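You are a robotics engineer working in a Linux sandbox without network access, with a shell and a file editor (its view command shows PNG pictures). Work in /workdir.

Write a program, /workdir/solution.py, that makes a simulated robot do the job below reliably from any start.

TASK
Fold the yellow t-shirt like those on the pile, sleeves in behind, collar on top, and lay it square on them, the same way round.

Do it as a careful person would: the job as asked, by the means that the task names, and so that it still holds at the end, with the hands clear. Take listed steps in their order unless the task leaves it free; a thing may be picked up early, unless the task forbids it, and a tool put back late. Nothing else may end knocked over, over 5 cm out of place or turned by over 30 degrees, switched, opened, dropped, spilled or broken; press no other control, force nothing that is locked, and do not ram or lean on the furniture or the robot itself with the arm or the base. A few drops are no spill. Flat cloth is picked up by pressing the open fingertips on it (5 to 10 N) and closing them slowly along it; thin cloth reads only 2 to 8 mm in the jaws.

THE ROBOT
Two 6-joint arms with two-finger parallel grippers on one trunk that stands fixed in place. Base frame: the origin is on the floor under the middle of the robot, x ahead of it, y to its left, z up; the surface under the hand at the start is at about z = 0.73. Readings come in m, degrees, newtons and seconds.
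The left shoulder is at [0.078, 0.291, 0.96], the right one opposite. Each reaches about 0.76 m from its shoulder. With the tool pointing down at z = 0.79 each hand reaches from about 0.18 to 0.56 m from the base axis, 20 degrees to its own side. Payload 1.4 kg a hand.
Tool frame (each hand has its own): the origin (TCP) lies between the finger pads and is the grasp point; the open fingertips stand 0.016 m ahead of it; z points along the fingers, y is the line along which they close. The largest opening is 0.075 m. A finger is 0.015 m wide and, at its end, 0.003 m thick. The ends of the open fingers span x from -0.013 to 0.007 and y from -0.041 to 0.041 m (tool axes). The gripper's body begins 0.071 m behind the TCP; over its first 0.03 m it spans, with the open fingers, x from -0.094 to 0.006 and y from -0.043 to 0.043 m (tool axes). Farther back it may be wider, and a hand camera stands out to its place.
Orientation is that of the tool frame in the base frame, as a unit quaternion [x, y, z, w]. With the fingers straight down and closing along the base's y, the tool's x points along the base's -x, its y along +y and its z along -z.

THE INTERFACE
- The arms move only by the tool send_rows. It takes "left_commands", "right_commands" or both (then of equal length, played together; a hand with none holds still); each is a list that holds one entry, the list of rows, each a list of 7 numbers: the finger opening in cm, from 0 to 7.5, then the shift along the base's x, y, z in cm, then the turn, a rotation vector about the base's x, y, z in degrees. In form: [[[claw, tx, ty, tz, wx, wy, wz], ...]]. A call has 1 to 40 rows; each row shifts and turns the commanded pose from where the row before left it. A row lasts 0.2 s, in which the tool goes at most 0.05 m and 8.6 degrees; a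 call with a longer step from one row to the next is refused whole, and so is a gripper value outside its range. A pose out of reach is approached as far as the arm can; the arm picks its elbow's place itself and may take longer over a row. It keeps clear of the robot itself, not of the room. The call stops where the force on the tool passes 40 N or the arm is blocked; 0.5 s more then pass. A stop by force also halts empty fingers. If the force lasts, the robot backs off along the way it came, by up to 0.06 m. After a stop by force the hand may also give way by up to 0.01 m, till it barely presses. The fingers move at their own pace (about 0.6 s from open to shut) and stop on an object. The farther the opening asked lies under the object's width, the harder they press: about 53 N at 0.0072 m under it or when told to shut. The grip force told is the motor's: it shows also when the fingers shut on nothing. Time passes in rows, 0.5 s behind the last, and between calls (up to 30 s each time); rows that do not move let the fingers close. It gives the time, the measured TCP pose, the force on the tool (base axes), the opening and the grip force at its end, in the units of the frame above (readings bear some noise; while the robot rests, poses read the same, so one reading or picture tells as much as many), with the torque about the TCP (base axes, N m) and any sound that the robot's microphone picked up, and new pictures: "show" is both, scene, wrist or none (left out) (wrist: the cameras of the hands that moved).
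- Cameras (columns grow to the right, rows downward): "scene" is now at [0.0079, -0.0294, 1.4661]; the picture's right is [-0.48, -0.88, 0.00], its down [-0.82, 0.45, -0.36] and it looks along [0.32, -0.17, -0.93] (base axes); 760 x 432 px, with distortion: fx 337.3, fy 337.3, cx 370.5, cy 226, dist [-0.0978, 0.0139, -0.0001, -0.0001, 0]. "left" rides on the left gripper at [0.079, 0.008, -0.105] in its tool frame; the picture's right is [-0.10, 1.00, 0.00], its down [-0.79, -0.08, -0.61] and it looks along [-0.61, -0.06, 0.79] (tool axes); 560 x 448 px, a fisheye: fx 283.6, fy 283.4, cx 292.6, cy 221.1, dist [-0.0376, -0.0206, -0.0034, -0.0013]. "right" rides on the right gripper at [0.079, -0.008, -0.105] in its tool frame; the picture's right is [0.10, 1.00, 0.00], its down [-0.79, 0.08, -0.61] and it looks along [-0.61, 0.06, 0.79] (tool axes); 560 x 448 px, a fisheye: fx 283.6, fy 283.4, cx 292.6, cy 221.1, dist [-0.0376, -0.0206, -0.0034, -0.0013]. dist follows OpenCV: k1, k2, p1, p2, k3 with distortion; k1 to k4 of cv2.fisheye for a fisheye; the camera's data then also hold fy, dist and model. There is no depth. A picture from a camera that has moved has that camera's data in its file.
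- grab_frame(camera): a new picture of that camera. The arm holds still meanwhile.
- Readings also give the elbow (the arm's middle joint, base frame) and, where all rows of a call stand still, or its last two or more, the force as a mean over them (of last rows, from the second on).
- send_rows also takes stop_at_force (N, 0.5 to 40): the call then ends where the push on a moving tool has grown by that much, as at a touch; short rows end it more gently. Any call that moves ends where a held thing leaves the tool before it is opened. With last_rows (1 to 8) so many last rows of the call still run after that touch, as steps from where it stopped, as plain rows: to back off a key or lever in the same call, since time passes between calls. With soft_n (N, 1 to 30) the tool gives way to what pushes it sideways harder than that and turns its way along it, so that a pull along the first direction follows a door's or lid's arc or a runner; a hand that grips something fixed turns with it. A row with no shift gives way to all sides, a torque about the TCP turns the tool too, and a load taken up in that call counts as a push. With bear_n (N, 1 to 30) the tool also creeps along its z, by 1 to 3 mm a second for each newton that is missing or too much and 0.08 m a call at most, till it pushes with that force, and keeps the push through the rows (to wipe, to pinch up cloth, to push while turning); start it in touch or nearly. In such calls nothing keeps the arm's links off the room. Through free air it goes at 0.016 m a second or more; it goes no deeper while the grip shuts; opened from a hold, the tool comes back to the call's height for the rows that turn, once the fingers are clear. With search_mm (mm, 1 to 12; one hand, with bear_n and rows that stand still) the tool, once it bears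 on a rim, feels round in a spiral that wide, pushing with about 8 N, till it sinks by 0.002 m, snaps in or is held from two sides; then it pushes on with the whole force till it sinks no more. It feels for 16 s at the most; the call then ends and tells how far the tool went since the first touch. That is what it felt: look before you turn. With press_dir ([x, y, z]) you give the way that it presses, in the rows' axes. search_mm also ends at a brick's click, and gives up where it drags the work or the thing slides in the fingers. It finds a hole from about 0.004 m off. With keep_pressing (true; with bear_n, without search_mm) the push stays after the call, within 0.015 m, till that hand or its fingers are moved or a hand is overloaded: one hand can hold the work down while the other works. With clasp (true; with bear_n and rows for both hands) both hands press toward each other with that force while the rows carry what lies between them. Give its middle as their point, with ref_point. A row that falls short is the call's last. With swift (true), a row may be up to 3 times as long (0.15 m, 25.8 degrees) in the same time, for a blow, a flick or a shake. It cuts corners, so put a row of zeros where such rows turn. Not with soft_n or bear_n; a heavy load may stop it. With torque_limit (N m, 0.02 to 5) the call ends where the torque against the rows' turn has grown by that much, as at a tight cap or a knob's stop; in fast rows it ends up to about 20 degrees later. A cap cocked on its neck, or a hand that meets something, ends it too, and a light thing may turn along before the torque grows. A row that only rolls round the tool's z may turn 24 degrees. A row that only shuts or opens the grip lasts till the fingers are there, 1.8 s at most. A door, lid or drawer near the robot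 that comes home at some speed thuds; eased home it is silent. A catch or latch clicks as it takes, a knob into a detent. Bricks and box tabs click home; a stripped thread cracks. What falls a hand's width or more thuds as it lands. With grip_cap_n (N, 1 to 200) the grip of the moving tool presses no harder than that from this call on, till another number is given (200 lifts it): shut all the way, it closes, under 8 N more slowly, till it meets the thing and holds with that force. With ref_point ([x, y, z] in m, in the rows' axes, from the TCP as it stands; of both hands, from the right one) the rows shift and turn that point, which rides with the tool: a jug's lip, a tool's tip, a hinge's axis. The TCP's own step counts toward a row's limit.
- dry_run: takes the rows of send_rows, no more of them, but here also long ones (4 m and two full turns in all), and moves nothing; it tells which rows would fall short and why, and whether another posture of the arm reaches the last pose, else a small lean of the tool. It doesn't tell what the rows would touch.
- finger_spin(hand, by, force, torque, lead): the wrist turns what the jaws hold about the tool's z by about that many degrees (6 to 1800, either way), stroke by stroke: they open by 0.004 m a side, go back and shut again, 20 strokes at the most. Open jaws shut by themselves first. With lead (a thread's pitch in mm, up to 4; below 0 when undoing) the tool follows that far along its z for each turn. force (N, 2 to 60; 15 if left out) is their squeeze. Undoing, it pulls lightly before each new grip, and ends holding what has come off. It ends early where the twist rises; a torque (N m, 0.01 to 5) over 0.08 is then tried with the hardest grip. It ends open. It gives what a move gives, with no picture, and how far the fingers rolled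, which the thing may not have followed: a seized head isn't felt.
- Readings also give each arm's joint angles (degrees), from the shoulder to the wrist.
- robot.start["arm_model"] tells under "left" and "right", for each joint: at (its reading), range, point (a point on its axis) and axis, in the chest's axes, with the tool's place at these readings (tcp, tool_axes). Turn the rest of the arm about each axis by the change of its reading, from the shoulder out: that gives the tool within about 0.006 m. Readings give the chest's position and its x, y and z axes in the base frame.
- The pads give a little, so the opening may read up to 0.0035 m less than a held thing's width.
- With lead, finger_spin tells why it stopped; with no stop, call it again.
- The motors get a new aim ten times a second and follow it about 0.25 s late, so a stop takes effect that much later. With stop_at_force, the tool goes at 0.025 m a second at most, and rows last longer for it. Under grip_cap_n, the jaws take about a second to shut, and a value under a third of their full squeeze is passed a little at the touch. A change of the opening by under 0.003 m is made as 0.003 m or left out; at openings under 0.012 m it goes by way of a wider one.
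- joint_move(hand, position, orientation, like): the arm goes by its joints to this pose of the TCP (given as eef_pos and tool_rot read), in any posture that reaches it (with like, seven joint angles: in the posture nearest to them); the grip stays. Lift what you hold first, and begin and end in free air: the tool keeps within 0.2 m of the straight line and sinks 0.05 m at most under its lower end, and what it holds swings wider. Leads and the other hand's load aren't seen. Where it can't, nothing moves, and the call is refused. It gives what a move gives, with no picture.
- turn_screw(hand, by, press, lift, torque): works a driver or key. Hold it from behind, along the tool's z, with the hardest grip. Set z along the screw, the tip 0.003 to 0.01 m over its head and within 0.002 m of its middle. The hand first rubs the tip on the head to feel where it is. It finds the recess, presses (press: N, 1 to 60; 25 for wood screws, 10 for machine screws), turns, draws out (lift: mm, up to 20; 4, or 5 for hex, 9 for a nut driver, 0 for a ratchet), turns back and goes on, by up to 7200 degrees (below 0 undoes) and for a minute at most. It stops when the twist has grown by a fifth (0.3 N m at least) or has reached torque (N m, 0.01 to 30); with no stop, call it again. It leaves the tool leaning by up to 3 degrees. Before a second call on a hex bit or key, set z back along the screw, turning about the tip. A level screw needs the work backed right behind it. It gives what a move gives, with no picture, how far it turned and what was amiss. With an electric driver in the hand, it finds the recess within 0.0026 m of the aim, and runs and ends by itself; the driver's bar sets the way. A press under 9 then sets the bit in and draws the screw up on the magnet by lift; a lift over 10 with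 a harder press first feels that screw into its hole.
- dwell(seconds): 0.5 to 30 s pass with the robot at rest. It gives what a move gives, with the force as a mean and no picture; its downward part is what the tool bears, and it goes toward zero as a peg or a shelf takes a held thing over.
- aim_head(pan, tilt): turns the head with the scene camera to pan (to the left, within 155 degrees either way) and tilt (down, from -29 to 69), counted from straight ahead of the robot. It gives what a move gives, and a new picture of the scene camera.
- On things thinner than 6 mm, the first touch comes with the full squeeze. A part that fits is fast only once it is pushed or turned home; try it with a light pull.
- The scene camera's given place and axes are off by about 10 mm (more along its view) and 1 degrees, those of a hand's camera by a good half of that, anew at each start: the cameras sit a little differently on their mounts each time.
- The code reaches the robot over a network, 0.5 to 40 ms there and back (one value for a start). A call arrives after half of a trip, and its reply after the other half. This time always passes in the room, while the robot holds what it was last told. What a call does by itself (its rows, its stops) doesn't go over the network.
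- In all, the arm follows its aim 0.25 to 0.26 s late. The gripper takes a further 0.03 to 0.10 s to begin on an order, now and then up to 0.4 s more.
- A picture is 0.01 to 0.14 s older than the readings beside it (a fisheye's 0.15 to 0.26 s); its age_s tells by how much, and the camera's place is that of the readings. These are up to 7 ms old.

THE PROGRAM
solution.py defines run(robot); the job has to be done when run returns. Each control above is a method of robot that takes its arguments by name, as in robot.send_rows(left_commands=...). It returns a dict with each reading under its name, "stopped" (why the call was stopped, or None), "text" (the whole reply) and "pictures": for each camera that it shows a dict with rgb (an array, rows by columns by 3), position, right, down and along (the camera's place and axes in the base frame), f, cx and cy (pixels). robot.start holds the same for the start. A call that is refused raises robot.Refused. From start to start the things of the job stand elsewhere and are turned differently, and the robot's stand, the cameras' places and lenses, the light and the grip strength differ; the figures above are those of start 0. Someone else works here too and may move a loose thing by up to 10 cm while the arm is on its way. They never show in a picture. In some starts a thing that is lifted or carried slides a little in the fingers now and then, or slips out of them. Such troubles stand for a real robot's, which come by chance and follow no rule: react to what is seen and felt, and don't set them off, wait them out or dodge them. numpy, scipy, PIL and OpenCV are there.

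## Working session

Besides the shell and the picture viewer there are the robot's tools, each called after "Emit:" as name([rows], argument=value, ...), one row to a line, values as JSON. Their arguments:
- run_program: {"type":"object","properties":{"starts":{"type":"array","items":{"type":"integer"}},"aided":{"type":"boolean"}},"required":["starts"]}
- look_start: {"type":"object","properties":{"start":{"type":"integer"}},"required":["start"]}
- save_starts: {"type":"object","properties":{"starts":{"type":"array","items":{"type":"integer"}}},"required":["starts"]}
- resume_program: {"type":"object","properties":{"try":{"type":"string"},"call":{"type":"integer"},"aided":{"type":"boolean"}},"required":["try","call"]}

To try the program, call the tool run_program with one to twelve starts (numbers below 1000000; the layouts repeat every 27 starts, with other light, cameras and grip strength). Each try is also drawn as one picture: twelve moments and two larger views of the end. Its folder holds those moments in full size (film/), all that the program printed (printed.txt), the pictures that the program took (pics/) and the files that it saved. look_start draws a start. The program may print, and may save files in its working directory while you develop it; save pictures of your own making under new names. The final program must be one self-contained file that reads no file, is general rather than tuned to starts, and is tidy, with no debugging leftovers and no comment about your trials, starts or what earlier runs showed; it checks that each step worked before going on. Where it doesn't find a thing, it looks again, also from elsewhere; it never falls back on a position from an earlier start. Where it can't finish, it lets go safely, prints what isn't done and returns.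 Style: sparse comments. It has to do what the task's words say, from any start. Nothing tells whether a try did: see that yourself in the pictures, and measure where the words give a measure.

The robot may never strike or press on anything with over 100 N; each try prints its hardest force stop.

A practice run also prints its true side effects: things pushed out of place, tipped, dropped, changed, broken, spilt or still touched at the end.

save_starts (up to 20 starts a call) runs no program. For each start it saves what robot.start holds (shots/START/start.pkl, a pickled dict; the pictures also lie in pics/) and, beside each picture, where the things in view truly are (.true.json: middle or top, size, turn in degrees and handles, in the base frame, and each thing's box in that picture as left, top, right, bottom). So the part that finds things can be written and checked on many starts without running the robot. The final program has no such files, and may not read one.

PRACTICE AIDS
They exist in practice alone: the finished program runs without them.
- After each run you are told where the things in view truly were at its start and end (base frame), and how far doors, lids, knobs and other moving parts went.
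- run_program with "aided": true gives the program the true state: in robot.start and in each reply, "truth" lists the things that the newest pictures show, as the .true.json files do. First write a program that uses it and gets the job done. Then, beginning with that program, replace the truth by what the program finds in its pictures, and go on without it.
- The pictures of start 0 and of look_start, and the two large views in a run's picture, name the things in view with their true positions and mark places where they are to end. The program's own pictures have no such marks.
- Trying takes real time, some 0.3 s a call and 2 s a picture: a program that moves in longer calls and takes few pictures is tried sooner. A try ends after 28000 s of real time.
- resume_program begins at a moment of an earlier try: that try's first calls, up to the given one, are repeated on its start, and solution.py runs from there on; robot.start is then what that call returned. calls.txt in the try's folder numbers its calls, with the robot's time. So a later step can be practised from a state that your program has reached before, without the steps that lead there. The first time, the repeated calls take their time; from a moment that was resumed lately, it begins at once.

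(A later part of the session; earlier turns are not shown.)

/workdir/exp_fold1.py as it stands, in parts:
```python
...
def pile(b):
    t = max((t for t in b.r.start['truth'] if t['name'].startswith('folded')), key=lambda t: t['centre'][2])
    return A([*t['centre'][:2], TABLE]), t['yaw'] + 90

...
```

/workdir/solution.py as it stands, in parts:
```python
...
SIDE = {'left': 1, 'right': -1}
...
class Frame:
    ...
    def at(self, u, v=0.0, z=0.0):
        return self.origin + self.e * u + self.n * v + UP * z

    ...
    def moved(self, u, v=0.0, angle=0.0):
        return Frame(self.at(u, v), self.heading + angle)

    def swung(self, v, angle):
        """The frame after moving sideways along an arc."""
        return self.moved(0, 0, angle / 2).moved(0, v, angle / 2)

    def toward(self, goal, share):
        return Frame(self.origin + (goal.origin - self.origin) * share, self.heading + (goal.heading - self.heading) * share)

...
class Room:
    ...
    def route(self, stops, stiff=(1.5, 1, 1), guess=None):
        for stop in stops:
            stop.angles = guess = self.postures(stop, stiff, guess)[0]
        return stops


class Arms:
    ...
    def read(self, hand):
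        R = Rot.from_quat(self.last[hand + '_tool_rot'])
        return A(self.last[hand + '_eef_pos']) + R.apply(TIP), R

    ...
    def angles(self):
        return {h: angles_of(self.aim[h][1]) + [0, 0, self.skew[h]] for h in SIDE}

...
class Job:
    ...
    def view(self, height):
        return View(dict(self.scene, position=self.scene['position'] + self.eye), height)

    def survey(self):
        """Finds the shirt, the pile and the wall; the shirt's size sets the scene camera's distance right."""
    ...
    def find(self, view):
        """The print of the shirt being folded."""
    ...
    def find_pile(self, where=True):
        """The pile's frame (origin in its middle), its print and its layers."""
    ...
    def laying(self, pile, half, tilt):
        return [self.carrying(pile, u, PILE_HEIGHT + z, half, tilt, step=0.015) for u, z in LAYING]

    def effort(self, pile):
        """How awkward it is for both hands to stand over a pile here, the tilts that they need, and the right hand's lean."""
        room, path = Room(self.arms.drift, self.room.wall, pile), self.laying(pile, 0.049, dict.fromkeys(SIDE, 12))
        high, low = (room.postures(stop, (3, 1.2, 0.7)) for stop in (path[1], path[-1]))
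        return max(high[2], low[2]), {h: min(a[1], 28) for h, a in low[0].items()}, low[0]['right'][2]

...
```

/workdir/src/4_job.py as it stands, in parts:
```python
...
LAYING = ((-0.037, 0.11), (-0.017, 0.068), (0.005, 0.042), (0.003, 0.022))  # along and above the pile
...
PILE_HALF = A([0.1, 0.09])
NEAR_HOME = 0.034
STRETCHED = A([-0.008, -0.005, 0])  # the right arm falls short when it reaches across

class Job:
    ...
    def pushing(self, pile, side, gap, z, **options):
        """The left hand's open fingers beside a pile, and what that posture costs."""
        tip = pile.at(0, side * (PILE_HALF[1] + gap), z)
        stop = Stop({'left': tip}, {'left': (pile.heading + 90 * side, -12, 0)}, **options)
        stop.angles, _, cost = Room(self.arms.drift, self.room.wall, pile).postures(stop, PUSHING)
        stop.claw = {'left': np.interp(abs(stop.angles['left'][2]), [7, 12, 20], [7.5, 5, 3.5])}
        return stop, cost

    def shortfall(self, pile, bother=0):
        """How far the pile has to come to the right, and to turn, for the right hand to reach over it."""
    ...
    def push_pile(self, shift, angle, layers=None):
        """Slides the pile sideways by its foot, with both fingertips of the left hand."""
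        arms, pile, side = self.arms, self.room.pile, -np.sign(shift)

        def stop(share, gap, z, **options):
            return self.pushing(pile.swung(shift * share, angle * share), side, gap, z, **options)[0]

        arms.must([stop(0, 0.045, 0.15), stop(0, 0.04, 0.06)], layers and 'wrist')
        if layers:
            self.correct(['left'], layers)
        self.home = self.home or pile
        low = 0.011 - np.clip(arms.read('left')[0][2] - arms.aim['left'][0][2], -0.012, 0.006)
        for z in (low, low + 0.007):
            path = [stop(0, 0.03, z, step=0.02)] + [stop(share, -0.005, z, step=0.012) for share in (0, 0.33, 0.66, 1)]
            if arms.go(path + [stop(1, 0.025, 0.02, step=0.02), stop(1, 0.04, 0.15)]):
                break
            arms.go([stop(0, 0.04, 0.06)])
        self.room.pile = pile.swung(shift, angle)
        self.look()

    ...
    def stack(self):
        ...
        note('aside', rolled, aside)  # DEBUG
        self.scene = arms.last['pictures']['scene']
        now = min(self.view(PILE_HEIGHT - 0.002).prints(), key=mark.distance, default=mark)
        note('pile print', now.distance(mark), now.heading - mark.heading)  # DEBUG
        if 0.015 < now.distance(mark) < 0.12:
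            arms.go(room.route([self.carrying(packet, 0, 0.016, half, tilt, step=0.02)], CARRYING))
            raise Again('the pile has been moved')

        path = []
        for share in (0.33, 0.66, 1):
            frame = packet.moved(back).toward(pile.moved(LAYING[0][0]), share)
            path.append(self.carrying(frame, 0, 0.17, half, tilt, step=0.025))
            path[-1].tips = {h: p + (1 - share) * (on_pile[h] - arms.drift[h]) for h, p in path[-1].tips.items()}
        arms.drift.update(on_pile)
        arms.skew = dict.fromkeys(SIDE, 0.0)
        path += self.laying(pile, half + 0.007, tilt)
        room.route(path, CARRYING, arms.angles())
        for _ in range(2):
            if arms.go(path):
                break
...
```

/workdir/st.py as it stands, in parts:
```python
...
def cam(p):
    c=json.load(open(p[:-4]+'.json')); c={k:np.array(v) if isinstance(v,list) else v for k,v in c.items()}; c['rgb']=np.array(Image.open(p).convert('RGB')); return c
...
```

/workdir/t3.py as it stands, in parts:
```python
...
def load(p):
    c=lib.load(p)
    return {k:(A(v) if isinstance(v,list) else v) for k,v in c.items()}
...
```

View /workdir/v/b.png

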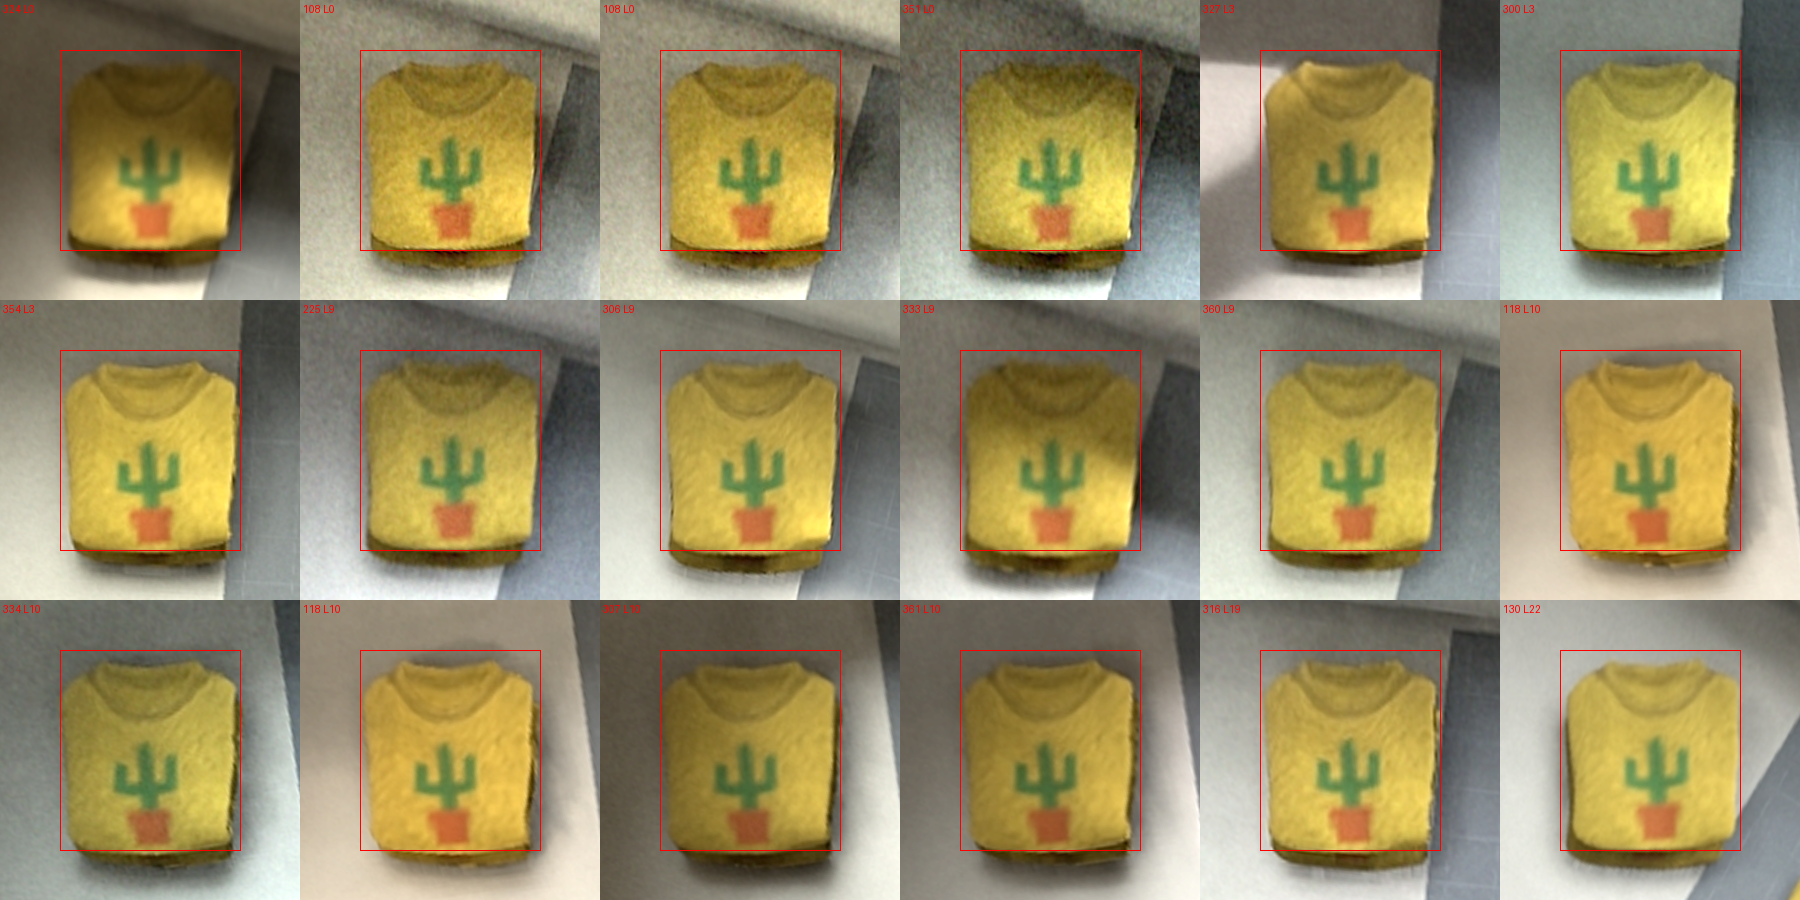

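```bash
cd /workdir && cat > wd.py <<'E'
import sys,glob,re,json,pickle,numpy as np,cv2
import solution as So
from st import cam
class R: start=pickle.load(open('shots/0/start.pkl','rb'))
for d in ['052_start351','052_start360','050_start321','050_start316','048_start306','050_start319','052_start357']:
    P=sorted(glob.glob('runs/'+d+'/pics/*_scene.png')); j=So.Job(R); j.scene=cam(P[2]); j.survey()
    for p in P[3:6]: j.scene=cam(p); j.find(j.view(0.008))
    if d[-3:]!='360': j.scene=cam(P[6])
    F=j.find_pile()[0]; w=j.room.wall; j.room.pile=F
    e=j.effort(F); path=j.room.route(j.laying(F,0.055,e[1]),So.CARRYING)
    print(d,'gap %.0f mid %.0f head %.0f'%(1000*(w-max(F.at(0.1,v)[0] for v in (-0.09,0.09))),1000*(w-F.at(0.1)[0]),F.heading),'effort %.0f'%e[0],{h:round(t) for h,t in e[1].items()},[[a.round().astype(int).tolist() for a in s.angles.values()] for s in path])
E
python3 wd.py; for d in 047_start108 049_start324 052_start351 046_start108 044_start108; do echo $d $(ls runs/$d/film | tr '\n' ' '); done; grep -hE "^(lift|stack)" runs/047_start108/log.txt runs/049_start324/log.txt | cut -c1-170| grep -B1 ^stack; grep -A1 "^lift" runs/047_start108/log.txt | tail -1
```

```text
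052_start351 gap 24 mid 40 head 10 effort 486 {'left': 21, 'right': 28} [[[10, 21, -35], [10, 28, 43]], [[10, 21, -35], [9, 31, 42]], [[10, 21, -36], [9, 36, 43]], [[10, 21, -36], [9, 35, 43]]]
052_start360 gap 42 mid 65 head 15 effort 320 {'left': 12, 'right': 28} [[[15, 12, -35], [15, 28, 40]], [[15, 12, -35], [15, 29, 45]], [[15, 12, -35], [14, 31, 51]], [[15, 12, -35], [14, 31, 51]]]
050_start321 gap 39 mid 43 head -3 effort 424 {'left': 27, 'right': 24} [[[-3, 27, -35], [-3, 25, 47]], [[-3, 27, -35], [-3, 25, 50]], [[-2, 28, -38], [-3, 25, 56]], [[-3, 27, -29], [-3, 25, 56]]]
050_start316 gap 72 mid 73 head -1 effort 259 {'left': 20, 'right': 21} [[[-1, 20, -35], [-1, 21, 49]], [[-1, 20, -35], [-1, 21, 51]], [[-1, 20, -35], [-1, 21, 57]], [[-1, 20, -35], [-1, 21, 57]]]
048_start306 gap 54 mid 65 head 7 effort 316 {'left': 16, 'right': 28} [[[7, 16, -35], [7, 28, 41]], [[7, 16, -35], [7, 28, 45]], [[7, 16, -35], [7, 29, 54]], [[7, 16, -35], [7, 29, 54]]]
050_start319 gap 97 mid 112 head 10 effort 304 {'left': 12, 'right': 28} [[[10, 12, -35], [9, 28, 41]], [[10, 12, -35], [9, 28, 45]], [[10, 12, -35], [9, 29, 54]], [[10, 12, -35], [9, 29, 54]]]
052_start357 gap 113 mid 141 head -18 effort 30 {'left': 14, 'right': 13} [[[-18, 14, -32], [-18, 13, 45]], [[-18, 14, -32], [-18, 13, 43]], [[-18, 14, -32], [-18, 13, 44]], [[-18, 14, -32], [-18, 13, 43]]]
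047_start108 00_0s.png 01_10s.png 02_32s.png 03_41s.png 04_57s.png 05_76s.png 06_93s.png 07_115s.png 08_137s.png 09_154s.png 10_171s.png 11_186s.png
049_start324 00_0s.png 01_10s.png 02_28s.png 03_43s.png 04_63s.png 05_78s.png 06_96s.png 07_118s.png 08_138s.png 09_162s.png 10_178s.png 11_194s.png
052_start351 00_0s.png 01_3s.png 02_26s.png 03_39s.png 04_57s.png 05_66s.png 06_85s.png 07_99s.png 08_120s.png 09_134s.png 10_159s.png 11_162s.png
046_start108 00_0s.png 01_10s.png 02_31s.png 03_40s.png 04_58s.png 05_77s.png 06_96s.png 07_115s.png 08_138s.png 09_154s.png 10_179s.png 11_194s.png
044_start108 00_0s.png 01_11s.png 02_30s.png 03_39s.png 04_57s.png 05_77s.png 06_95s.png 07_116s.png 08_138s.png 09_154s.png 10_170s.png 11_186s.png
lift             r1724 t144.1 | l 0.277 0.063 0.890 (13 7 -29) e[-1,2,-6] Fz -2 g 6.6/13 | r 0.301 -0.031 0.900 (13 27 36) e[-2,-3,-6] Fz -3 g 7.5/11
stack            r1927 t150.9 | l 0.483 0.327 0.794 (15 11 -68) e[-2,-2,3] Fz 2 g 6.6/12 | r 0.526 0.252 0.805 (13 41 47) e[1,3,11] Fz 0 g 7.5/11
stack            r1990 t153.6 | l 0.469 0.383 0.906 (20 22 -51) e[-1,-4,-6] Fz -2 g 30.3/0 | r 0.541 0.196 0.943 (13 42 47) e[0,5,14] Fz 0 g 29.7/0
--
lift             r1091 t152.0 | l 0.289 0.062 0.886 (-1 20 -30) e[-5,1,-8] Fz -3 g 5.6/53 | r 0.285 -0.036 0.897 (0 21 35) e[-3,-4,-7] Fz -2 g 8.3/43
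stack            r1259 t159.1 | l 0.495 0.319 0.795 (13 22 -41) e[-2,-3,4] Fz 1 g 5.6/53 | r 0.532 0.240 0.805 (11 43 40) e[-2,4,12] Fz 1 g 8.3/43
stack            r1299 t161.8 | l 0.479 0.377 0.903 (15 20 -42) e[-3,-3,-7] Fz -2 g 29.7/0 | r 0.551 0.184 0.941 (11 45 40) e[3,6,12] Fz 0 g 30.4/0
  #truth corners [[0.218,-0.076],[0.375,-0.066],[0.329,0.117],[0.207,0.073]] own [[0.323,0.064],[0.309,-0.019],[0.329,0.03],[0.312,0.031]] neck [0.373,0.028] top 0.926 pile [([0.504, 0.298], 15.0), ([0.497, 0.303], 12.0)]
```

```bash
cd /workdir && python3 - <<'E'
p='src/4_job.py'; t=open(p).read()
a='''        arms, pile, side = self.arms, self.room.pile, -np.sign(shift)

        def stop(share, gap, z, **options):
            return self.pushing(pile.swung(shift * share, angle * share), side, gap, z, **options)[0]
'''
b='''        arms, pile, side = self.arms, self.room.pile, -np.sign(shift)
        lever = PUSH_LEVER * angle / shift * (side > 0)

        def stop(share, gap, z, **options):
            return self.pushing(pile.swung(shift * share, angle * share).moved(lever), side, gap, z, **options)[0]
'''
assert a in t; t=t.replace(a,b)
a="NEAR_HOME = 0.034\n"
t=t.replace(a,a+"PUSH_LEVER = 5e-5  # how far ahead of its middle to push the pile, for each degree of turn per metre\n")
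a='''        path = []
        for share in (0.33, 0.66, 1):
            frame = packet.moved(back).toward(pile.moved(LAYING[0][0]), share)
'''
b='''        path, to_wall = [], room.wall - max(pile.at(*PILE_HALF * [1, s])[0] for s in SIDE.values())
        for share in (0.33, 0.66, 1):
            frame = packet.moved(back).toward(pile.moved(min(LAYING[0][0], to_wall - 0.085)), share)
'''
assert a in t; t=t.replace(a,b); open(p,'w').write(t)
E
python3 b.py && timeout 300 python3 fake.py 14 2>&1 | tail -4; rm -f log.txt; python3 build.py final && diff final_052.py solution.py; grep -nE "DEBUG|note\(|truth|open\(|pickle" solution.py
cat > we.py <<'E'
import glob,pickle,numpy as np
import solution as So
from st import cam
class R: start=pickle.load(open('shots/0/start.pkl','rb'))
for d in ['052_start351','049_start324','048_start306','050_start321','050_start316','050_start319','052_start361']:
    P=sorted(glob.glob('runs/'+d+'/pics/*_scene.png')); j=So.Job(R); j.scene=cam(P[2]); j.survey()
    for p in P[3:6]: j.scene=cam(p); j.find(j.view(0.008))
    F=j.room.pile=j.find_pile()[0]; sh,an=j.shortfall(F) or (-0.03,-10); lever=So.PUSH_LEVER*an/sh
    print(d,'push %.3f %d lever %.3f'%(sh,an,lever))
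    for lv in (0,lever):
        o=[]
        for share,gap,z in ((0,0.045,0.15),(0,0.04,0.06),(0,-0.005,0.011),(1,-0.005,0.011),(1,0.04,0.15)):
            s,c=j.pushing(F.swung(sh*share,an*share).moved(lv),1,gap,z); o.append('%s %.1f c%.0f'%(s.angles['left'].round().astype(int).tolist(),s.claw['left'],c))
        print('   ',' | '.join(o))
E
python3 we.py
```

```text
  #peep [0.002,0.001] 0.000
  #aside 0.000 -0.003
  #pile print 0.000 0.000
  #top [-0.037,-0.019] 5.660
540a541
> PUSH_LEVER = 5e-5  # how far ahead of its middle to push the pile, for each degree of turn per metre
854a856
>         lever = PUSH_LEVER * angle / shift * (side > 0)
857c859
<             return self.pushing(pile.swung(shift * share, angle * share), side, gap, z, **options)[0]
---
>             return self.pushing(pile.swung(shift * share, angle * share).moved(lever), side, gap, z, **options)[0]
982c984
<         path = []
---
>         path, to_wall = [], room.wall - max(pile.at(*PILE_HALF * [1, s])[0] for s in SIDE.values())
984c986
<             frame = packet.moved(back).toward(pile.moved(LAYING[0][0]), share)
---
>             frame = packet.moved(back).toward(pile.moved(min(LAYING[0][0], to_wall - 0.085)), share)
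052_start351 push -0.030 -10 lever 0.017
    [107, 2, -7] 7.4 c1012 | [107, 1, -6] 7.5 c825 | [107, -12, 0] 7.5 c0 | [97, -12, -4] 7.5 c35 | [97, 2, -1] 7.5 c921
    [107, 2, -7] 7.4 c984 | [107, 1, -6] 7.5 c800 | [107, -12, 0] 7.5 c0 | [97, -13, -10] 6.1 c198 | [97, 2, -1] 7.5 c889
049_start324 push -0.030 -10 lever 0.017
    [108, 1, -7] 7.5 c867 | [108, 0, -6] 7.5 c694 | [107, -12, 0] 7.5 c0 | [97, -12, -3] 7.5 c20 | [97, -2, -2] 7.5 c448
    [108, 1, -7] 7.5 c844 | [108, -1, -6] 7.5 c674 | [107, -12, 0] 7.5 c0 | [98, -13, -9] 6.6 c159 | [97, -2, -2] 7.5 c478
048_start306 push -0.030 -10 lever 0.017
    [106, -12, 0] 7.5 c0 | [106, -12, 0] 7.5 c0 | [106, -12, 0] 7.5 c0 | [96, -12, -3] 7.5 c22 | [96, -12, -2] 7.5 c11
    [106, -12, 0] 7.5 c0 | [106, -12, 0] 7.5 c0 | [106, -12, 0] 7.5 c0 | [96, -13, -9] 6.6 c162 | [96, -12, -6] 7.5 c74
050_start321 push -0.195 -5 lever 0.001
    [94, 5, -21] 3.5 c2276 | [94, 4, -15] 4.4 c1672 | [93, -7, -15] 4.5 c559 | [88, -11, -16] 4.2 c541 | [88, -11, -9] 6.7 c164
    [94, 5, -21] 3.5 c2293 | [94, 4, -15] 4.3 c1685 | [93, -7, -15] 4.4 c576 | [88, -11, -17] 4.2 c569 | [88, -11, -9] 6.5 c174
050_start316 push -0.030 -5 lever 0.008
    [96, 5, -1] 7.5 c1271 | [96, 3, -1] 7.5 c1049 | [96, -11, 0] 7.5 c6 | [91, -12, -3] 7.5 c24 | [91, 2, 4] 7.5 c946
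    [96, 5, 4] 7.5 c1309 | [96, 3, -1] 7.5 c1030 | [96, -11, 0] 7.5 c5 | [91, -12, -6] 7.5 c80 | [91, 2, 3] 7.5 c913
050_start319 push -0.075 -25 lever 0.017
    [121, -12, 0] 7.5 c0 | [121, -12, 0] 7.5 c0 | [121, -12, 0] 7.5 c0 | [96, -12, 0] 7.5 c0 | [96, -12, 0] 7.5 c0
    [121, -12, 0] 7.5 c0 | [121, -12, 0] 7.5 c0 | [121, -12, 0] 7.5 c0 | [96, -12, 0] 7.5 c0 | [97, -12, -2] 7.5 c12
052_start361 push -0.030 -10 lever 0.017
    [81, 5, 7] 7.5 c1403 | [81, 4, 6] 7.5 c1187 | [82, -9, 1] 7.5 c42 | [72, -12, 0] 7.5 c0 | [71, -2, 8] 7.0 c626
    [81, 4, 9] 6.5 c1358 | [81, 3, 6] 7.5 c1133 | [82, -10, 1] 7.5 c30 | [72, -12, 0] 7.5 c0 | [71, -1, 6] 7.5 c593
```

```bash
cd /workdir && sed -i 's/^PUSH_LEVER = 5e-5/PUSH_LEVER = 4e-5/' src/4_job.py && python3 build.py final && python3 -c "import solution" && cp solution.py final_053.py && cp -r src src_053 && awk 'length>130' solution.py | wc -l
```

```text
0
```

Emit:
run_program(starts=[378,405,387,363,364,365,368,370,371,373,375,377])

```text
start 378: the program ran to its end; ended at 188 s after 63 calls; force stops 0; side effects: none; picture: runs/053_start378/film.png
truly, at the start (base frame, m): yellow t-shirt middle [0.416, -0.025, 0.732], its own corners (two of the hem, then the upper outer ends) [[0.218, 0.134, 0.732], [0.204, -0.167, 0.732], [0.507, -0.26, 0.733], [0.527, 0.2, 0.733]], the middle of its top edge [0.596, -0.033, 0.732], 100% lying open; checked towel middle [0.256, -0.441, 0.752], its own corners [[0.225, -0.335, 0.731], [0.184, -0.404, 0.731], [0.321, -0.559, 0.731], [0.336, -0.385, 0.737]], 22% lying open; folded yellow t-shirt middle [0.483, 0.358, 0.76], turned -74.0 degrees; folded yellow t-shirt middle [0.475, 0.364, 0.74], turned -77.0 degrees; teal tray middle [0.522, -0.46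, 0.742], turned -90.0 degrees
truly, at the end (base frame, m): yellow t-shirt middle [0.496, 0.359, 0.784], its own corners (two of the hem, then the upper outer ends) [[0.511, 0.463, 0.773], [0.572, 0.299, 0.784], [0.561, 0.384, 0.772], [0.561, 0.349, 0.777]], the middle of its top edge [0.564, 0.385, 0.772], 28% lying open; checked towel middle [0.256, -0.441, 0.752], its own corners [[0.225, -0.335, 0.731], [0.184, -0.404, 0.731], [0.321, -0.559, 0.731], [0.336, -0.385, 0.737]], 22% lying open; folded yellow t-shirt middle [0.502, 0.358, 0.76], turned -74.0 degrees; folded yellow t-shirt middle [0.5, 0.348, 0.74], turned -79.0 degrees; teal tray middle [0.522, -0.46, 0.742], turned -90.0 degrees; second window handle middle [0.679, -0.244, 1.327], turned to 0.0 degrees (shut 0.0, open 90.0)
truly, parts that move: second window handle turns from 0 (shut) to 90 (open) degrees: 0 at the start, 0 to 0 on the way, 0 at the end

start 405: the program ran to its end; ended at 174 s after 55 calls; force stops 0; side effects: none; picture: runs/053_start405/film.png
truly, at the start (base frame, m): yellow t-shirt middle [0.416, -0.025, 0.732], its own corners (two of the hem, then the upper outer ends) [[0.218, 0.134, 0.732], [0.204, -0.167, 0.732], [0.507, -0.26, 0.733], [0.527, 0.2, 0.733]], the middle of its top edge [0.596, -0.033, 0.732], 100% lying open; checked towel middle [0.256, -0.441, 0.752], its own corners [[0.225, -0.335, 0.731], [0.184, -0.404, 0.731], [0.321, -0.559, 0.731], [0.336, -0.385, 0.737]], 22% lying open; folded yellow t-shirt middle [0.483, 0.358, 0.76], turned -74.0 degrees; teal tray middle [0.522, -0.46, 0.742], turned -90.0 degrees; folded yellow t-shirt middle [0.475, 0.364, 0.74], turned -77.0 degrees
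truly, at the end (base frame, m): yellow t-shirt middle [0.497, 0.335, 0.784], its own corners (two of the hem, then the upper outer ends) [[0.55, 0.395, 0.779], [0.575, 0.331, 0.778], [0.536, 0.38, 0.779], [0.493, 0.38, 0.791]], the middle of its top edge [0.588, 0.361, 0.776], 28% lying open; checked towel middle [0.256, -0.441, 0.752], its own corners [[0.225, -0.335, 0.731], [0.184, -0.404, 0.731], [0.321, -0.559, 0.731], [0.336, -0.385, 0.737]], 22% lying open; folded yellow t-shirt middle [0.509, 0.346, 0.76], turned -71.0 degrees; folded yellow t-shirt middle [0.505, 0.338, 0.74], turned -76.0 degrees; second window handle middle [0.679, -0.244, 1.327], turned to 0.0 degrees (shut 0.0, open 90.0); teal tray middle [0.522, -0.46, 0.742], turned -90.0 degrees
truly, parts that move: second window handle turns from 0 (shut) to 90 (open) degrees: 0 at the start, 0 to 0 on the way, 0 at the end

start 387: the program ran to its end; ended at 144 s after 56 calls; force stops 1, the hardest at 40 N; side effects: none; picture: runs/053_start387/film.png
truly, at the start (base frame, m): yellow t-shirt middle [0.455, -0.098, 0.732], its own corners (two of the hem, then the upper outer ends) [[0.229, 0.019, 0.732], [0.275, -0.279, 0.732], [0.59, -0.31, 0.733], [0.519, 0.145, 0.733]], the middle of its top edge [0.633, -0.071, 0.732], 100% lying open; checked towel middle [0.306, -0.541, 0.752], its own corners [[0.275, -0.435, 0.731], [0.234, -0.504, 0.731], [0.371, -0.659, 0.731], [0.386, -0.485, 0.737]], 22% lying open; folded yellow t-shirt middle [0.529, 0.25, 0.76], turned -74.0 degrees; folded yellow t-shirt middle [0.521, 0.256, 0.74], turned -77.0 degrees
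truly, at the end (base frame, m): yellow t-shirt middle [0.516, 0.241, 0.784], its own corners (two of the hem, then the upper outer ends) [[0.598, 0.296, 0.774], [0.594, 0.212, 0.779], [0.548, 0.255, 0.787], [0.537, 0.267, 0.783]], the middle of its top edge [0.609, 0.281, 0.772], 27% lying open; folded yellow t-shirt middle [0.529, 0.249, 0.76], turned -74.0 degrees; folded yellow t-shirt middle [0.521, 0.256, 0.74], turned -77.0 degrees; checked towel middle [0.306, -0.541, 0.752], its own corners [[0.275, -0.435, 0.731], [0.234, -0.504, 0.731], [0.371, -0.659, 0.731], [0.386, -0.485, 0.737]], 22% lying open
truly, parts that move: door lever turns from 0 (shut) to 40 (open) degrees: -0 at the start, -0 to -0 on the way, -0 at the end

start 363: the program ran to its end; ended at 157 s after 52 calls; force stops 0; side effects: none; picture: runs/053_start363/film.png
truly, at the start (base frame, m): yellow t-shirt middle [0.406, 0.053, 0.732], its own corners (two of the hem, then the upper outer ends) [[0.195, 0.195, 0.732], [0.208, -0.106, 0.732], [0.517, -0.173, 0.733], [0.497, 0.287, 0.733]], the middle of its top edge [0.586, 0.061, 0.732], 100% lying open; folded yellow t-shirt middle [0.414, 0.509, 0.76], turned -110.0 degrees; folded yellow t-shirt middle [0.406, 0.515, 0.74], turned -113.0 degrees; checked towel middle [0.256, -0.341, 0.752], its own corners [[0.225, -0.235, 0.731], [0.184, -0.304, 0.731], [0.321, -0.459, 0.731], [0.336, -0.285, 0.737]], 22% lying open
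truly, at the end (base frame, m): yellow t-shirt middle [0.402, 0.489, 0.782], its own corners (two of the hem, then the upper outer ends) [[0.486, 0.507, 0.778], [0.462, 0.433, 0.78], [0.454, 0.488, 0.776], [0.455, 0.45, 0.782]], the middle of its top edge [0.5, 0.459, 0.772], 30% lying open; checked towel middle [0.256, -0.341, 0.752], its own corners [[0.225, -0.235, 0.731], [0.184, -0.304, 0.731], [0.321, -0.459, 0.731], [0.336, -0.285, 0.737]], 22% lying open; folded yellow t-shirt middle [0.408, 0.482, 0.76], turned -105.0 degrees; teal tray middle [0.522, -0.36, 0.742], turned -90.0 degrees; folded yellow t-shirt middle [0.401, 0.483, 0.74], turned -107.0 degrees; four-pot paint set middle [0.282, -0.6, 0.75], turned -90.0 degrees

start 364: the program ran to its end; ended at 139 s after 52 calls; force stops 0; side effects: none; picture: runs/053_start364/film.png
truly, at the start (base frame, m): yellow t-shirt middle [0.381, -0.046, 0.732], its own corners (two of the hem, then the upper outer ends) [[0.178, 0.107, 0.732], [0.174, -0.194, 0.733], [0.479, -0.278, 0.733], [0.485, 0.183, 0.733]], the middle of its top edge [0.561, -0.048, 0.732], 100% lying open; folded yellow t-shirt middle [0.394, 0.434, 0.76], turned -121.0 degrees; folded yellow t-shirt middle [0.385, 0.444, 0.74], turned -124.0 degrees; checked towel middle [0.306, -0.441, 0.752], its own corners [[0.275, -0.335, 0.731], [0.234, -0.404, 0.731], [0.371, -0.559, 0.731], [0.386, -0.385, 0.737]], 22% lying open
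truly, at the end (base frame, m): yellow t-shirt middle [0.369, 0.407, 0.784], its own corners (two of the hem, then the upper outer ends) [[0.443, 0.412, 0.78], [0.413, 0.35, 0.778], [0.429, 0.389, 0.787], [0.42, 0.402, 0.796]], the middle of its top edge [0.457, 0.346, 0.77], 30% lying open; folded yellow t-shirt middle [0.374, 0.406, 0.76], turned -124.0 degrees; checked towel middle [0.306, -0.441, 0.752], its own corners [[0.275, -0.335, 0.731], [0.234, -0.404, 0.731], [0.371, -0.559, 0.731], [0.386, -0.385, 0.737]], 22% lying open; folded yellow t-shirt middle [0.366, 0.416, 0.74], turned -127.0 degrees; teal tray middle [0.572, -0.46, 0.742], turned -90.0 degrees; second window handle middle [0.729, -0.244, 1.327], turned to 0.0 degrees (shut 0.0, open 90.0)
truly, parts that move: second window handle turns from 0 (shut) to 90 (open) degrees: 0 at the start, 0 to 0 on the way, 0 at the end

start 365: the program ran to its end; ended at 131 s after 46 calls; force stops 0; side effects: none; picture: runs/053_start365/film.png
truly, at the start (base frame, m): yellow t-shirt middle [0.385, -0.056, 0.732], its own corners (two of the hem, then the upper outer ends) [[0.176, 0.089, 0.732], [0.184, -0.212, 0.732], [0.492, -0.284, 0.733], [0.48, 0.177, 0.733]], the middle of its top edge [0.565, -0.051, 0.732], 100% lying open; checked towel middle [0.306, -0.441, 0.752], its own corners [[0.275, -0.335, 0.731], [0.234, -0.404, 0.731], [0.371, -0.559, 0.731], [0.386, -0.385, 0.737]], 22% lying open; folded yellow t-shirt middle [0.381, 0.391, 0.76], turned -115.0 degrees; teal tray middle [0.572, -0.46, 0.742], turned -90.0 degrees; folded yellow t-shirt middle [0.373, 0.398, 0.74], turned -118.0 degrees
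truly, at the end (base frame, m): yellow t-shirt middle [0.375, 0.391, 0.784], its own corners (two of the hem, then the upper outer ends) [[0.46, 0.382, 0.775], [0.44, 0.345, 0.778], [0.448, 0.385, 0.783], [0.412, 0.337, 0.781]], the middle of its top edge [0.458, 0.345, 0.772], 26% lying open; folded yellow t-shirt middle [0.381, 0.391, 0.76], turned -115.0 degrees; folded yellow t-shirt middle [0.373, 0.397, 0.74], turned -118.0 degrees; checked towel middle [0.306, -0.441, 0.752], its own corners [[0.275, -0.335, 0.731], [0.234, -0.404, 0.731], [0.371, -0.559, 0.731], [0.386, -0.385, 0.737]], 22% lying open; teal tray middle [0.572, -0.46, 0.742], turned -90.0 degrees

start 368: the program ran to its end; ended at 161 s after 52 calls; force stops 0; side effects: none; picture: runs/053_start368/film.png
truly, at the start (base frame, m): yellow t-shirt middle [0.472, 0.069, 0.732], its own corners (two of the hem, then the upper outer ends) [[0.259, 0.208, 0.732], [0.276, -0.093, 0.732], [0.586, -0.155, 0.733], [0.559, 0.305, 0.733]], the middle of its top edge [0.652, 0.079, 0.732], 100% lying open; folded yellow t-shirt middle [0.493, 0.47, 0.76], turned -100.0 degrees; folded yellow t-shirt middle [0.486, 0.476, 0.74], turned -103.0 degrees; checked towel middle [0.356, -0.392, 0.752], its own corners [[0.325, -0.285, 0.731], [0.284, -0.354, 0.731], [0.421, -0.509, 0.731], [0.436, -0.335, 0.737]], 22% lying open
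truly, at the end (base frame, m): yellow t-shirt middle [0.489, 0.449, 0.784], its own corners (two of the hem, then the upper outer ends) [[0.568, 0.485, 0.777], [0.57, 0.426, 0.774], [0.536, 0.478, 0.781], [0.516, 0.424, 0.783]], the middle of its top edge [0.591, 0.444, 0.772], 27% lying open; checked towel middle [0.356, -0.392, 0.752], its own corners [[0.325, -0.285, 0.731], [0.284, -0.354, 0.731], [0.421, -0.509, 0.731], [0.436, -0.335, 0.737]], 22% lying open; folded yellow t-shirt middle [0.495, 0.443, 0.76], turned -97.0 degrees; folded yellow t-shirt middle [0.493, 0.444, 0.74], turned -96.0 degrees

start 370: the program ran to its end; ended at 134 s after 49 calls; force stops 0; side effects: none; picture: runs/053_start370/film.png
truly, at the start (base frame, m): yellow t-shirt middle [0.409, 0.01, 0.732], its own corners (two of the hem, then the upper outer ends) [[0.198, 0.152, 0.732], [0.21, -0.149, 0.732], [0.519, -0.216, 0.733], [0.501, 0.244, 0.733]], the middle of its top edge [0.589, 0.017, 0.732], 100% lying open; checked towel middle [0.256, -0.441, 0.752], its own corners [[0.225, -0.335, 0.731], [0.184, -0.404, 0.731], [0.321, -0.559, 0.731], [0.336, -0.385, 0.737]], 22% lying open; folded yellow t-shirt middle [0.468, 0.353, 0.76], turned -84.0 degrees; folded yellow t-shirt middle [0.462, 0.359, 0.74], turned -86.0 degrees; teal tray middle [0.522, -0.46, 0.742], turned -90.0 degrees
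truly, at the end (base frame, m): yellow t-shirt middle [0.458, 0.32, 0.784], its own corners (two of the hem, then the upper outer ends) [[0.522, 0.382, 0.778], [0.502, 0.299, 0.772], [0.513, 0.343, 0.781], [0.529, 0.298, 0.786]], the middle of its top edge [0.556, 0.312, 0.772], 27% lying open; checked towel middle [0.256, -0.441, 0.752], its own corners [[0.225, -0.335, 0.731], [0.184, -0.404, 0.731], [0.321, -0.559, 0.731], [0.336, -0.385, 0.737]], 22% lying open; folded yellow t-shirt middle [0.471, 0.323, 0.76], turned -88.0 degrees; folded yellow t-shirt middle [0.466, 0.327, 0.74], turned -91.0 degrees; second window handle middle [0.679, -0.244, 1.327], turned to 0.0 degrees (shut 0.0, open 90.0); teal tray middle [0.522, -0.46, 0.742], turned -90.0 degrees
truly, parts that move: second window handle turns from 0 (shut) to 90 (open) degrees: 0 at the start, 0 to 0 on the way, 0 at the end

start 371: the program ran to its end; ended at 120 s after 46 calls; force stops 0; side effects: none; picture: runs/053_start371/film.png
truly, at the start (base frame, m): yellow t-shirt middle [0.406, -0.05, 0.732], its own corners (two of the hem, then the upper outer ends) [[0.213, 0.116, 0.732], [0.19, -0.184, 0.732], [0.489, -0.287, 0.733], [0.524, 0.172, 0.733]], the middle of its top edge [0.585, -0.063, 0.732], 100% lying open; folded yellow t-shirt middle [0.316, 0.335, 0.76], turned -79.0 degrees; folded yellow t-shirt middle [0.309, 0.341, 0.74], turned -81.0 degrees; checked towel middle [0.256, -0.491, 0.752], its own corners [[0.225, -0.385, 0.731], [0.184, -0.454, 0.731], [0.321, -0.609, 0.731], [0.336, -0.435, 0.737]], 22% lying open; teal tray middle [0.522, -0.51, 0.742], turned -90.0 degrees
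truly, at the end (base frame, m): yellow t-shirt middle [0.31, 0.319, 0.783], its own corners (two of the hem, then the upper outer ends) [[0.375, 0.38, 0.775], [0.397, 0.272, 0.774], [0.368, 0.347, 0.781], [0.345, 0.334, 0.788]], the middle of its top edge [0.413, 0.327, 0.772], 29% lying open; folded yellow t-shirt middle [0.317, 0.334, 0.76], turned -79.0 degrees; folded yellow t-shirt middle [0.31, 0.34, 0.74], turned -81.0 degrees; checked towel middle [0.256, -0.491, 0.752], its own corners [[0.225, -0.385, 0.731], [0.184, -0.454, 0.731], [0.321, -0.609, 0.731], [0.336, -0.435, 0.737]], 22% lying open; teal tray middle [0.522, -0.51, 0.742], turned -90.0 degrees
truly, parts that move: second window handle turns from 0 (shut) to 90 (open) degrees: 0 at the start, 0 to 0 on the way, 0 at the end

start 373: the program ran to its end; ended at 123 s after 46 calls; force stops 0; side effects: none; picture: runs/053_start373/film.png
truly, at the start (base frame, m): yellow t-shirt middle [0.494, -0.13, 0.732], its own corners (two of the hem, then the upper outer ends) [[0.302, 0.037, 0.732], [0.277, -0.263, 0.732], [0.576, -0.367, 0.733], [0.613, 0.092, 0.733]], the middle of its top edge [0.673, -0.144, 0.732], 100% lying open; checked towel middle [0.356, -0.542, 0.752], its own corners [[0.325, -0.435, 0.731], [0.284, -0.504, 0.731], [0.421, -0.659, 0.731], [0.436, -0.485, 0.737]], 22% lying open; folded yellow t-shirt middle [0.511, 0.274, 0.76], turned -58.0 degrees; folded yellow t-shirt middle [0.501, 0.273, 0.74], turned -60.0 degrees; teal tray middle [0.622, -0.56, 0.742], turned -90.0 degrees
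truly, at the end (base frame, m): yellow t-shirt middle [0.507, 0.268, 0.784], its own corners (two of the hem, then the upper outer ends) [[0.553, 0.332, 0.779], [0.591, 0.261, 0.776], [0.57, 0.307, 0.773], [0.547, 0.299, 0.784]], the middle of its top edge [0.59, 0.312, 0.772], 30% lying open; folded yellow t-shirt middle [0.511, 0.274, 0.76], turned -58.0 degrees; folded yellow t-shirt middle [0.502, 0.272, 0.74], turned -60.0 degrees; checked towel middle [0.356, -0.542, 0.752], its own corners [[0.325, -0.435, 0.731], [0.284, -0.504, 0.731], [0.421, -0.659, 0.731], [0.436, -0.485, 0.737]], 22% lying open; door lever middle [0.089, 0.622, 1.021], turned to -0.0 degrees (shut 0.0, open 40.0)
truly, parts that move: door lever turns from 0 (shut) to 40 (open) degrees: -0 at the start, -0 to -0 on the way, -0 at the end

start 375: the program ran to its end; ended at 161 s after 52 calls; force stops 0; side effects: none; picture: runs/053_start375/film.png
truly, at the start (base frame, m): yellow t-shirt middle [0.424, 0.062, 0.732], its own corners (two of the hem, then the upper outer ends) [[0.242, 0.24, 0.732], [0.2, -0.058, 0.732], [0.491, -0.18, 0.733], [0.556, 0.276, 0.733]], the middle of its top edge [0.602, 0.037, 0.732], 100% lying open; checked towel middle [0.306, -0.391, 0.752], its own corners [[0.275, -0.285, 0.731], [0.234, -0.354, 0.731], [0.371, -0.509, 0.731], [0.386, -0.335, 0.737]], 22% lying open; folded yellow t-shirt middle [0.551, 0.469, 0.76], turned -88.0 degrees; folded yellow t-shirt middle [0.545, 0.473, 0.74], turned -90.0 degrees
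truly, at the end (base frame, m): yellow t-shirt middle [0.549, 0.428, 0.783], its own corners (two of the hem, then the upper outer ends) [[0.634, 0.476, 0.775], [0.631, 0.399, 0.777], [0.597, 0.444, 0.776], [0.599, 0.39, 0.785]], the middle of its top edge [0.649, 0.421, 0.772], 29% lying open; checked towel middle [0.306, -0.391, 0.752], its own corners [[0.275, -0.285, 0.731], [0.234, -0.354, 0.731], [0.371, -0.509, 0.731], [0.386, -0.335, 0.737]], 22% lying open; folded yellow t-shirt middle [0.557, 0.432, 0.76], turned -96.0 degrees; folded yellow t-shirt middle [0.551, 0.432, 0.74], turned -99.0 degrees; teal tray middle [0.572, -0.41, 0.742], turned -90.0 degrees

start 377: the program ran to its end; ended at 147 s after 52 calls; force stops 0; side effects: none; picture: runs/053_start377/film.png
truly, at the start (base frame, m): yellow t-shirt middle [0.406, -0.012, 0.732], its own corners (two of the hem, then the upper outer ends) [[0.201, 0.139, 0.732], [0.201, -0.162, 0.732], [0.506, -0.243, 0.733], [0.507, 0.218, 0.733]], the middle of its top edge [0.586, -0.013, 0.732], 100% lying open; checked towel middle [0.256, -0.441, 0.752], its own corners [[0.225, -0.335, 0.731], [0.184, -0.404, 0.731], [0.321, -0.559, 0.731], [0.336, -0.385, 0.737]], 22% lying open; folded yellow t-shirt middle [0.273, 0.429, 0.76], turned -83.0 degrees; folded yellow t-shirt middle [0.266, 0.435, 0.74], turned -86.0 degrees; teal tray middle [0.522, -0.46, 0.742], turned -90.0 degrees
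truly, at the end (base frame, m): yellow t-shirt middle [0.275, 0.41, 0.784], its own corners (two of the hem, then the upper outer ends) [[0.347, 0.444, 0.772], [0.329, 0.371, 0.78], [0.341, 0.439, 0.797], [0.336, 0.401, 0.78]], the middle of its top edge [0.368, 0.41, 0.774], 28% lying open; folded yellow t-shirt middle [0.275, 0.412, 0.76], turned -90.0 degrees; folded yellow t-shirt middle [0.269, 0.413, 0.74], turned -92.0 degrees; checked towel middle [0.256, -0.441, 0.752], its own corners [[0.225, -0.335, 0.731], [0.184, -0.404, 0.731], [0.321, -0.559, 0.731], [0.336, -0.385, 0.737]], 22% lying open; teal tray middle [0.522, -0.46, 0.742], turned -90.0 degrees
truly, parts that move: door lever turns from 0 (shut) to 40 (open) degrees: -0 at the start, -0 to -0 on the way, -0 at the end
```

```bash
cd /workdir && cat > T053.txt <<'E'
378 0.496 0.359 0.564 0.385 0.502 0.358 -74 0.5 0.348 -79 0.483 0.358 -74
405 0.497 0.335 0.588 0.361 0.509 0.346 -71 0.505 0.338 -76 0.483 0.358 -74
387 0.516 0.241 0.609 0.281 0.529 0.249 -74 0.521 0.256 -77 0.529 0.25 -74
363 0.402 0.489 0.5 0.459 0.408 0.482 -105 0.401 0.483 -107 0.414 0.509 -110
364 0.369 0.407 0.457 0.346 0.374 0.406 -124 0.366 0.416 -127 0.394 0.434 -121
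365 0.375 0.391 0.458 0.345 0.381 0.391 -115 0.373 0.397 -118 0.381 0.391 -115
368 0.489 0.449 0.591 0.444 0.495 0.443 -97 0.493 0.444 -96 0.493 0.47 -100
370 0.458 0.32 0.556 0.312 0.471 0.323 -88 0.466 0.327 -91 0.468 0.353 -84
371 0.31 0.319 0.413 0.327 0.317 0.334 -79 0.31 0.34 -81 0.316 0.335 -79
373 0.507 0.268 0.59 0.312 0.511 0.274 -58 0.502 0.272 -60 0.511 0.274 -58
375 0.549 0.428 0.649 0.421 0.557 0.432 -96 0.551 0.432 -99 0.551 0.469 -88
377 0.275 0.41 0.368 0.41 0.275 0.412 -90 0.269 0.413 -92 0.273 0.429 -83
E
python3 fin.py 053; for d in runs/053_*; do echo "$d: $(head -5 $d/printed.txt)"; done; for s in 378 405 387; do echo $s; awk '{printf "%s:%.1f ", $1, $2-p; p=$2}' runs/053_start$s/calls.txt; echo; done
```

```text
378 centre   -5    3  neck   67    9  axis    5 deg | vs lower   -2   12 | pile moved  19 mm   0 deg
405 centre  -15   -6  neck   80  -12  axis   -3 deg | vs lower   -8   -1 | pile moved  29 mm   3 deg
387 centre  -15   -4  neck   86    9  axis    7 deg | vs lower   -8  -13 | pile moved   1 mm   0 deg
363 centre   -8    5  neck   95    2  axis   -2 deg | vs lower   -1    6 | pile moved  28 mm   5 deg
364 centre   -5   -2  neck  102   -3  axis   -1 deg | vs lower    8   -5 | pile moved  34 mm  -3 deg
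365 centre   -5   -3  neck   89   -9  axis   -4 deg | vs lower    5   -4 | pile moved   0 mm   0 deg
368 centre   -7    5  neck   95   13  axis    4 deg | vs lower   -5    5 | pile moved  27 mm   3 deg
370 centre  -13   -3  neck   85  -14  axis   -7 deg | vs lower   -8   -7 | pile moved  30 mm  -4 deg
371 centre  -10  -13  neck   93  -25  axis   -7 deg | vs lower   -3  -21 | pile moved   1 mm   0 deg
373 centre   -7   -3  neck   87  -10  axis   -4 deg | vs lower    2   -6 | pile moved   0 mm   0 deg
375 centre   -8   -5  neck   93   -1  axis    2 deg | vs lower   -1   -4 | pile moved  37 mm  -8 deg
377 centre    0   -2  neck   93   -2  axis    0 deg | vs lower    6   -3 | pile moved  17 mm  -7 deg
runs/053_start363: 
runs/053_start364: 
runs/053_start365: 
runs/053_start368: 
runs/053_start370: 
runs/053_start371: 
runs/053_start373: 
runs/053_start375: 
runs/053_start377: 
runs/053_start378: 
runs/053_start387: 
runs/053_start405: 
378
1:1.2 2:2.0 3:4.0 4:2.5 5:0.9 6:1.9 7:8.5 8:2.4 9:1.1 10:1.4 11:2.1 12:3.4 13:4.0 14:2.5 15:2.9 16:3.1 17:1.0 18:1.4 19:2.3 20:2.4 21:1.1 22:1.5 23:2.2 24:3.3 25:3.7 26:2.4 27:2.8 28:3.7 29:1.6 30:3.4 31:3.5 32:4.5 33:2.1 34:3.0 35:10.8 36:5.1 37:3.4 38:6.4 39:1.5 40:5.3 41:2.1 42:1.0 43:2.6 44:1.1 45:1.5 46:1.3 47:2.4 48:2.3 49:5.6 50:1.5 51:4.7 52:2.0 53:1.0 54:2.5 55:1.7 56:2.5 57:5.9 58:2.7 59:5.8 60:4.2 61:3.8 62:5.3 63:2.6 
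405
1:1.1 2:1.9 3:3.7 4:2.2 5:0.8 6:1.9 7:8.5 8:2.4 9:1.1 10:1.3 11:2.1 12:3.2 13:3.9 14:2.4 15:2.7 16:3.0 17:1.0 18:1.3 19:2.3 20:2.5 21:1.1 22:1.3 23:2.1 24:3.3 25:3.8 26:2.7 27:2.7 28:3.7 29:1.6 30:3.4 31:3.3 32:4.4 33:2.1 34:3.2 35:9.4 36:4.1 37:3.3 38:8.2 39:4.0 40:3.2 41:7.9 42:1.7 43:6.0 44:2.2 45:0.9 46:2.5 47:1.6 48:2.4 49:6.2 50:2.6 51:5.4 52:3.5 53:3.7 54:4.4 55:2.5 
387
1:1.2 2:2.4 3:3.9 4:2.3 5:0.8 6:1.8 7:2.3 8:2.4 9:1.2 10:1.3 11:2.1 12:3.4 13:3.9 14:2.4 15:2.7 16:3.0 17:0.8 18:1.3 19:8.4 20:2.5 21:1.2 22:1.4 23:2.1 24:3.8 25:3.7 26:2.4 27:2.9 28:3.7 29:1.6 30:3.9 31:3.6 32:4.4 33:2.1 34:3.0 35:5.6 36:1.4 37:4.1 38:2.1 39:0.9 40:1.8 41:1.7 42:1.7 43:0.9 44:2.6 45:1.6 46:1.7 47:1.0 48:1.7 49:0.9 50:2.6 51:1.6 52:2.4 53:6.0 54:2.7 55:6.0 56:3.6 
```

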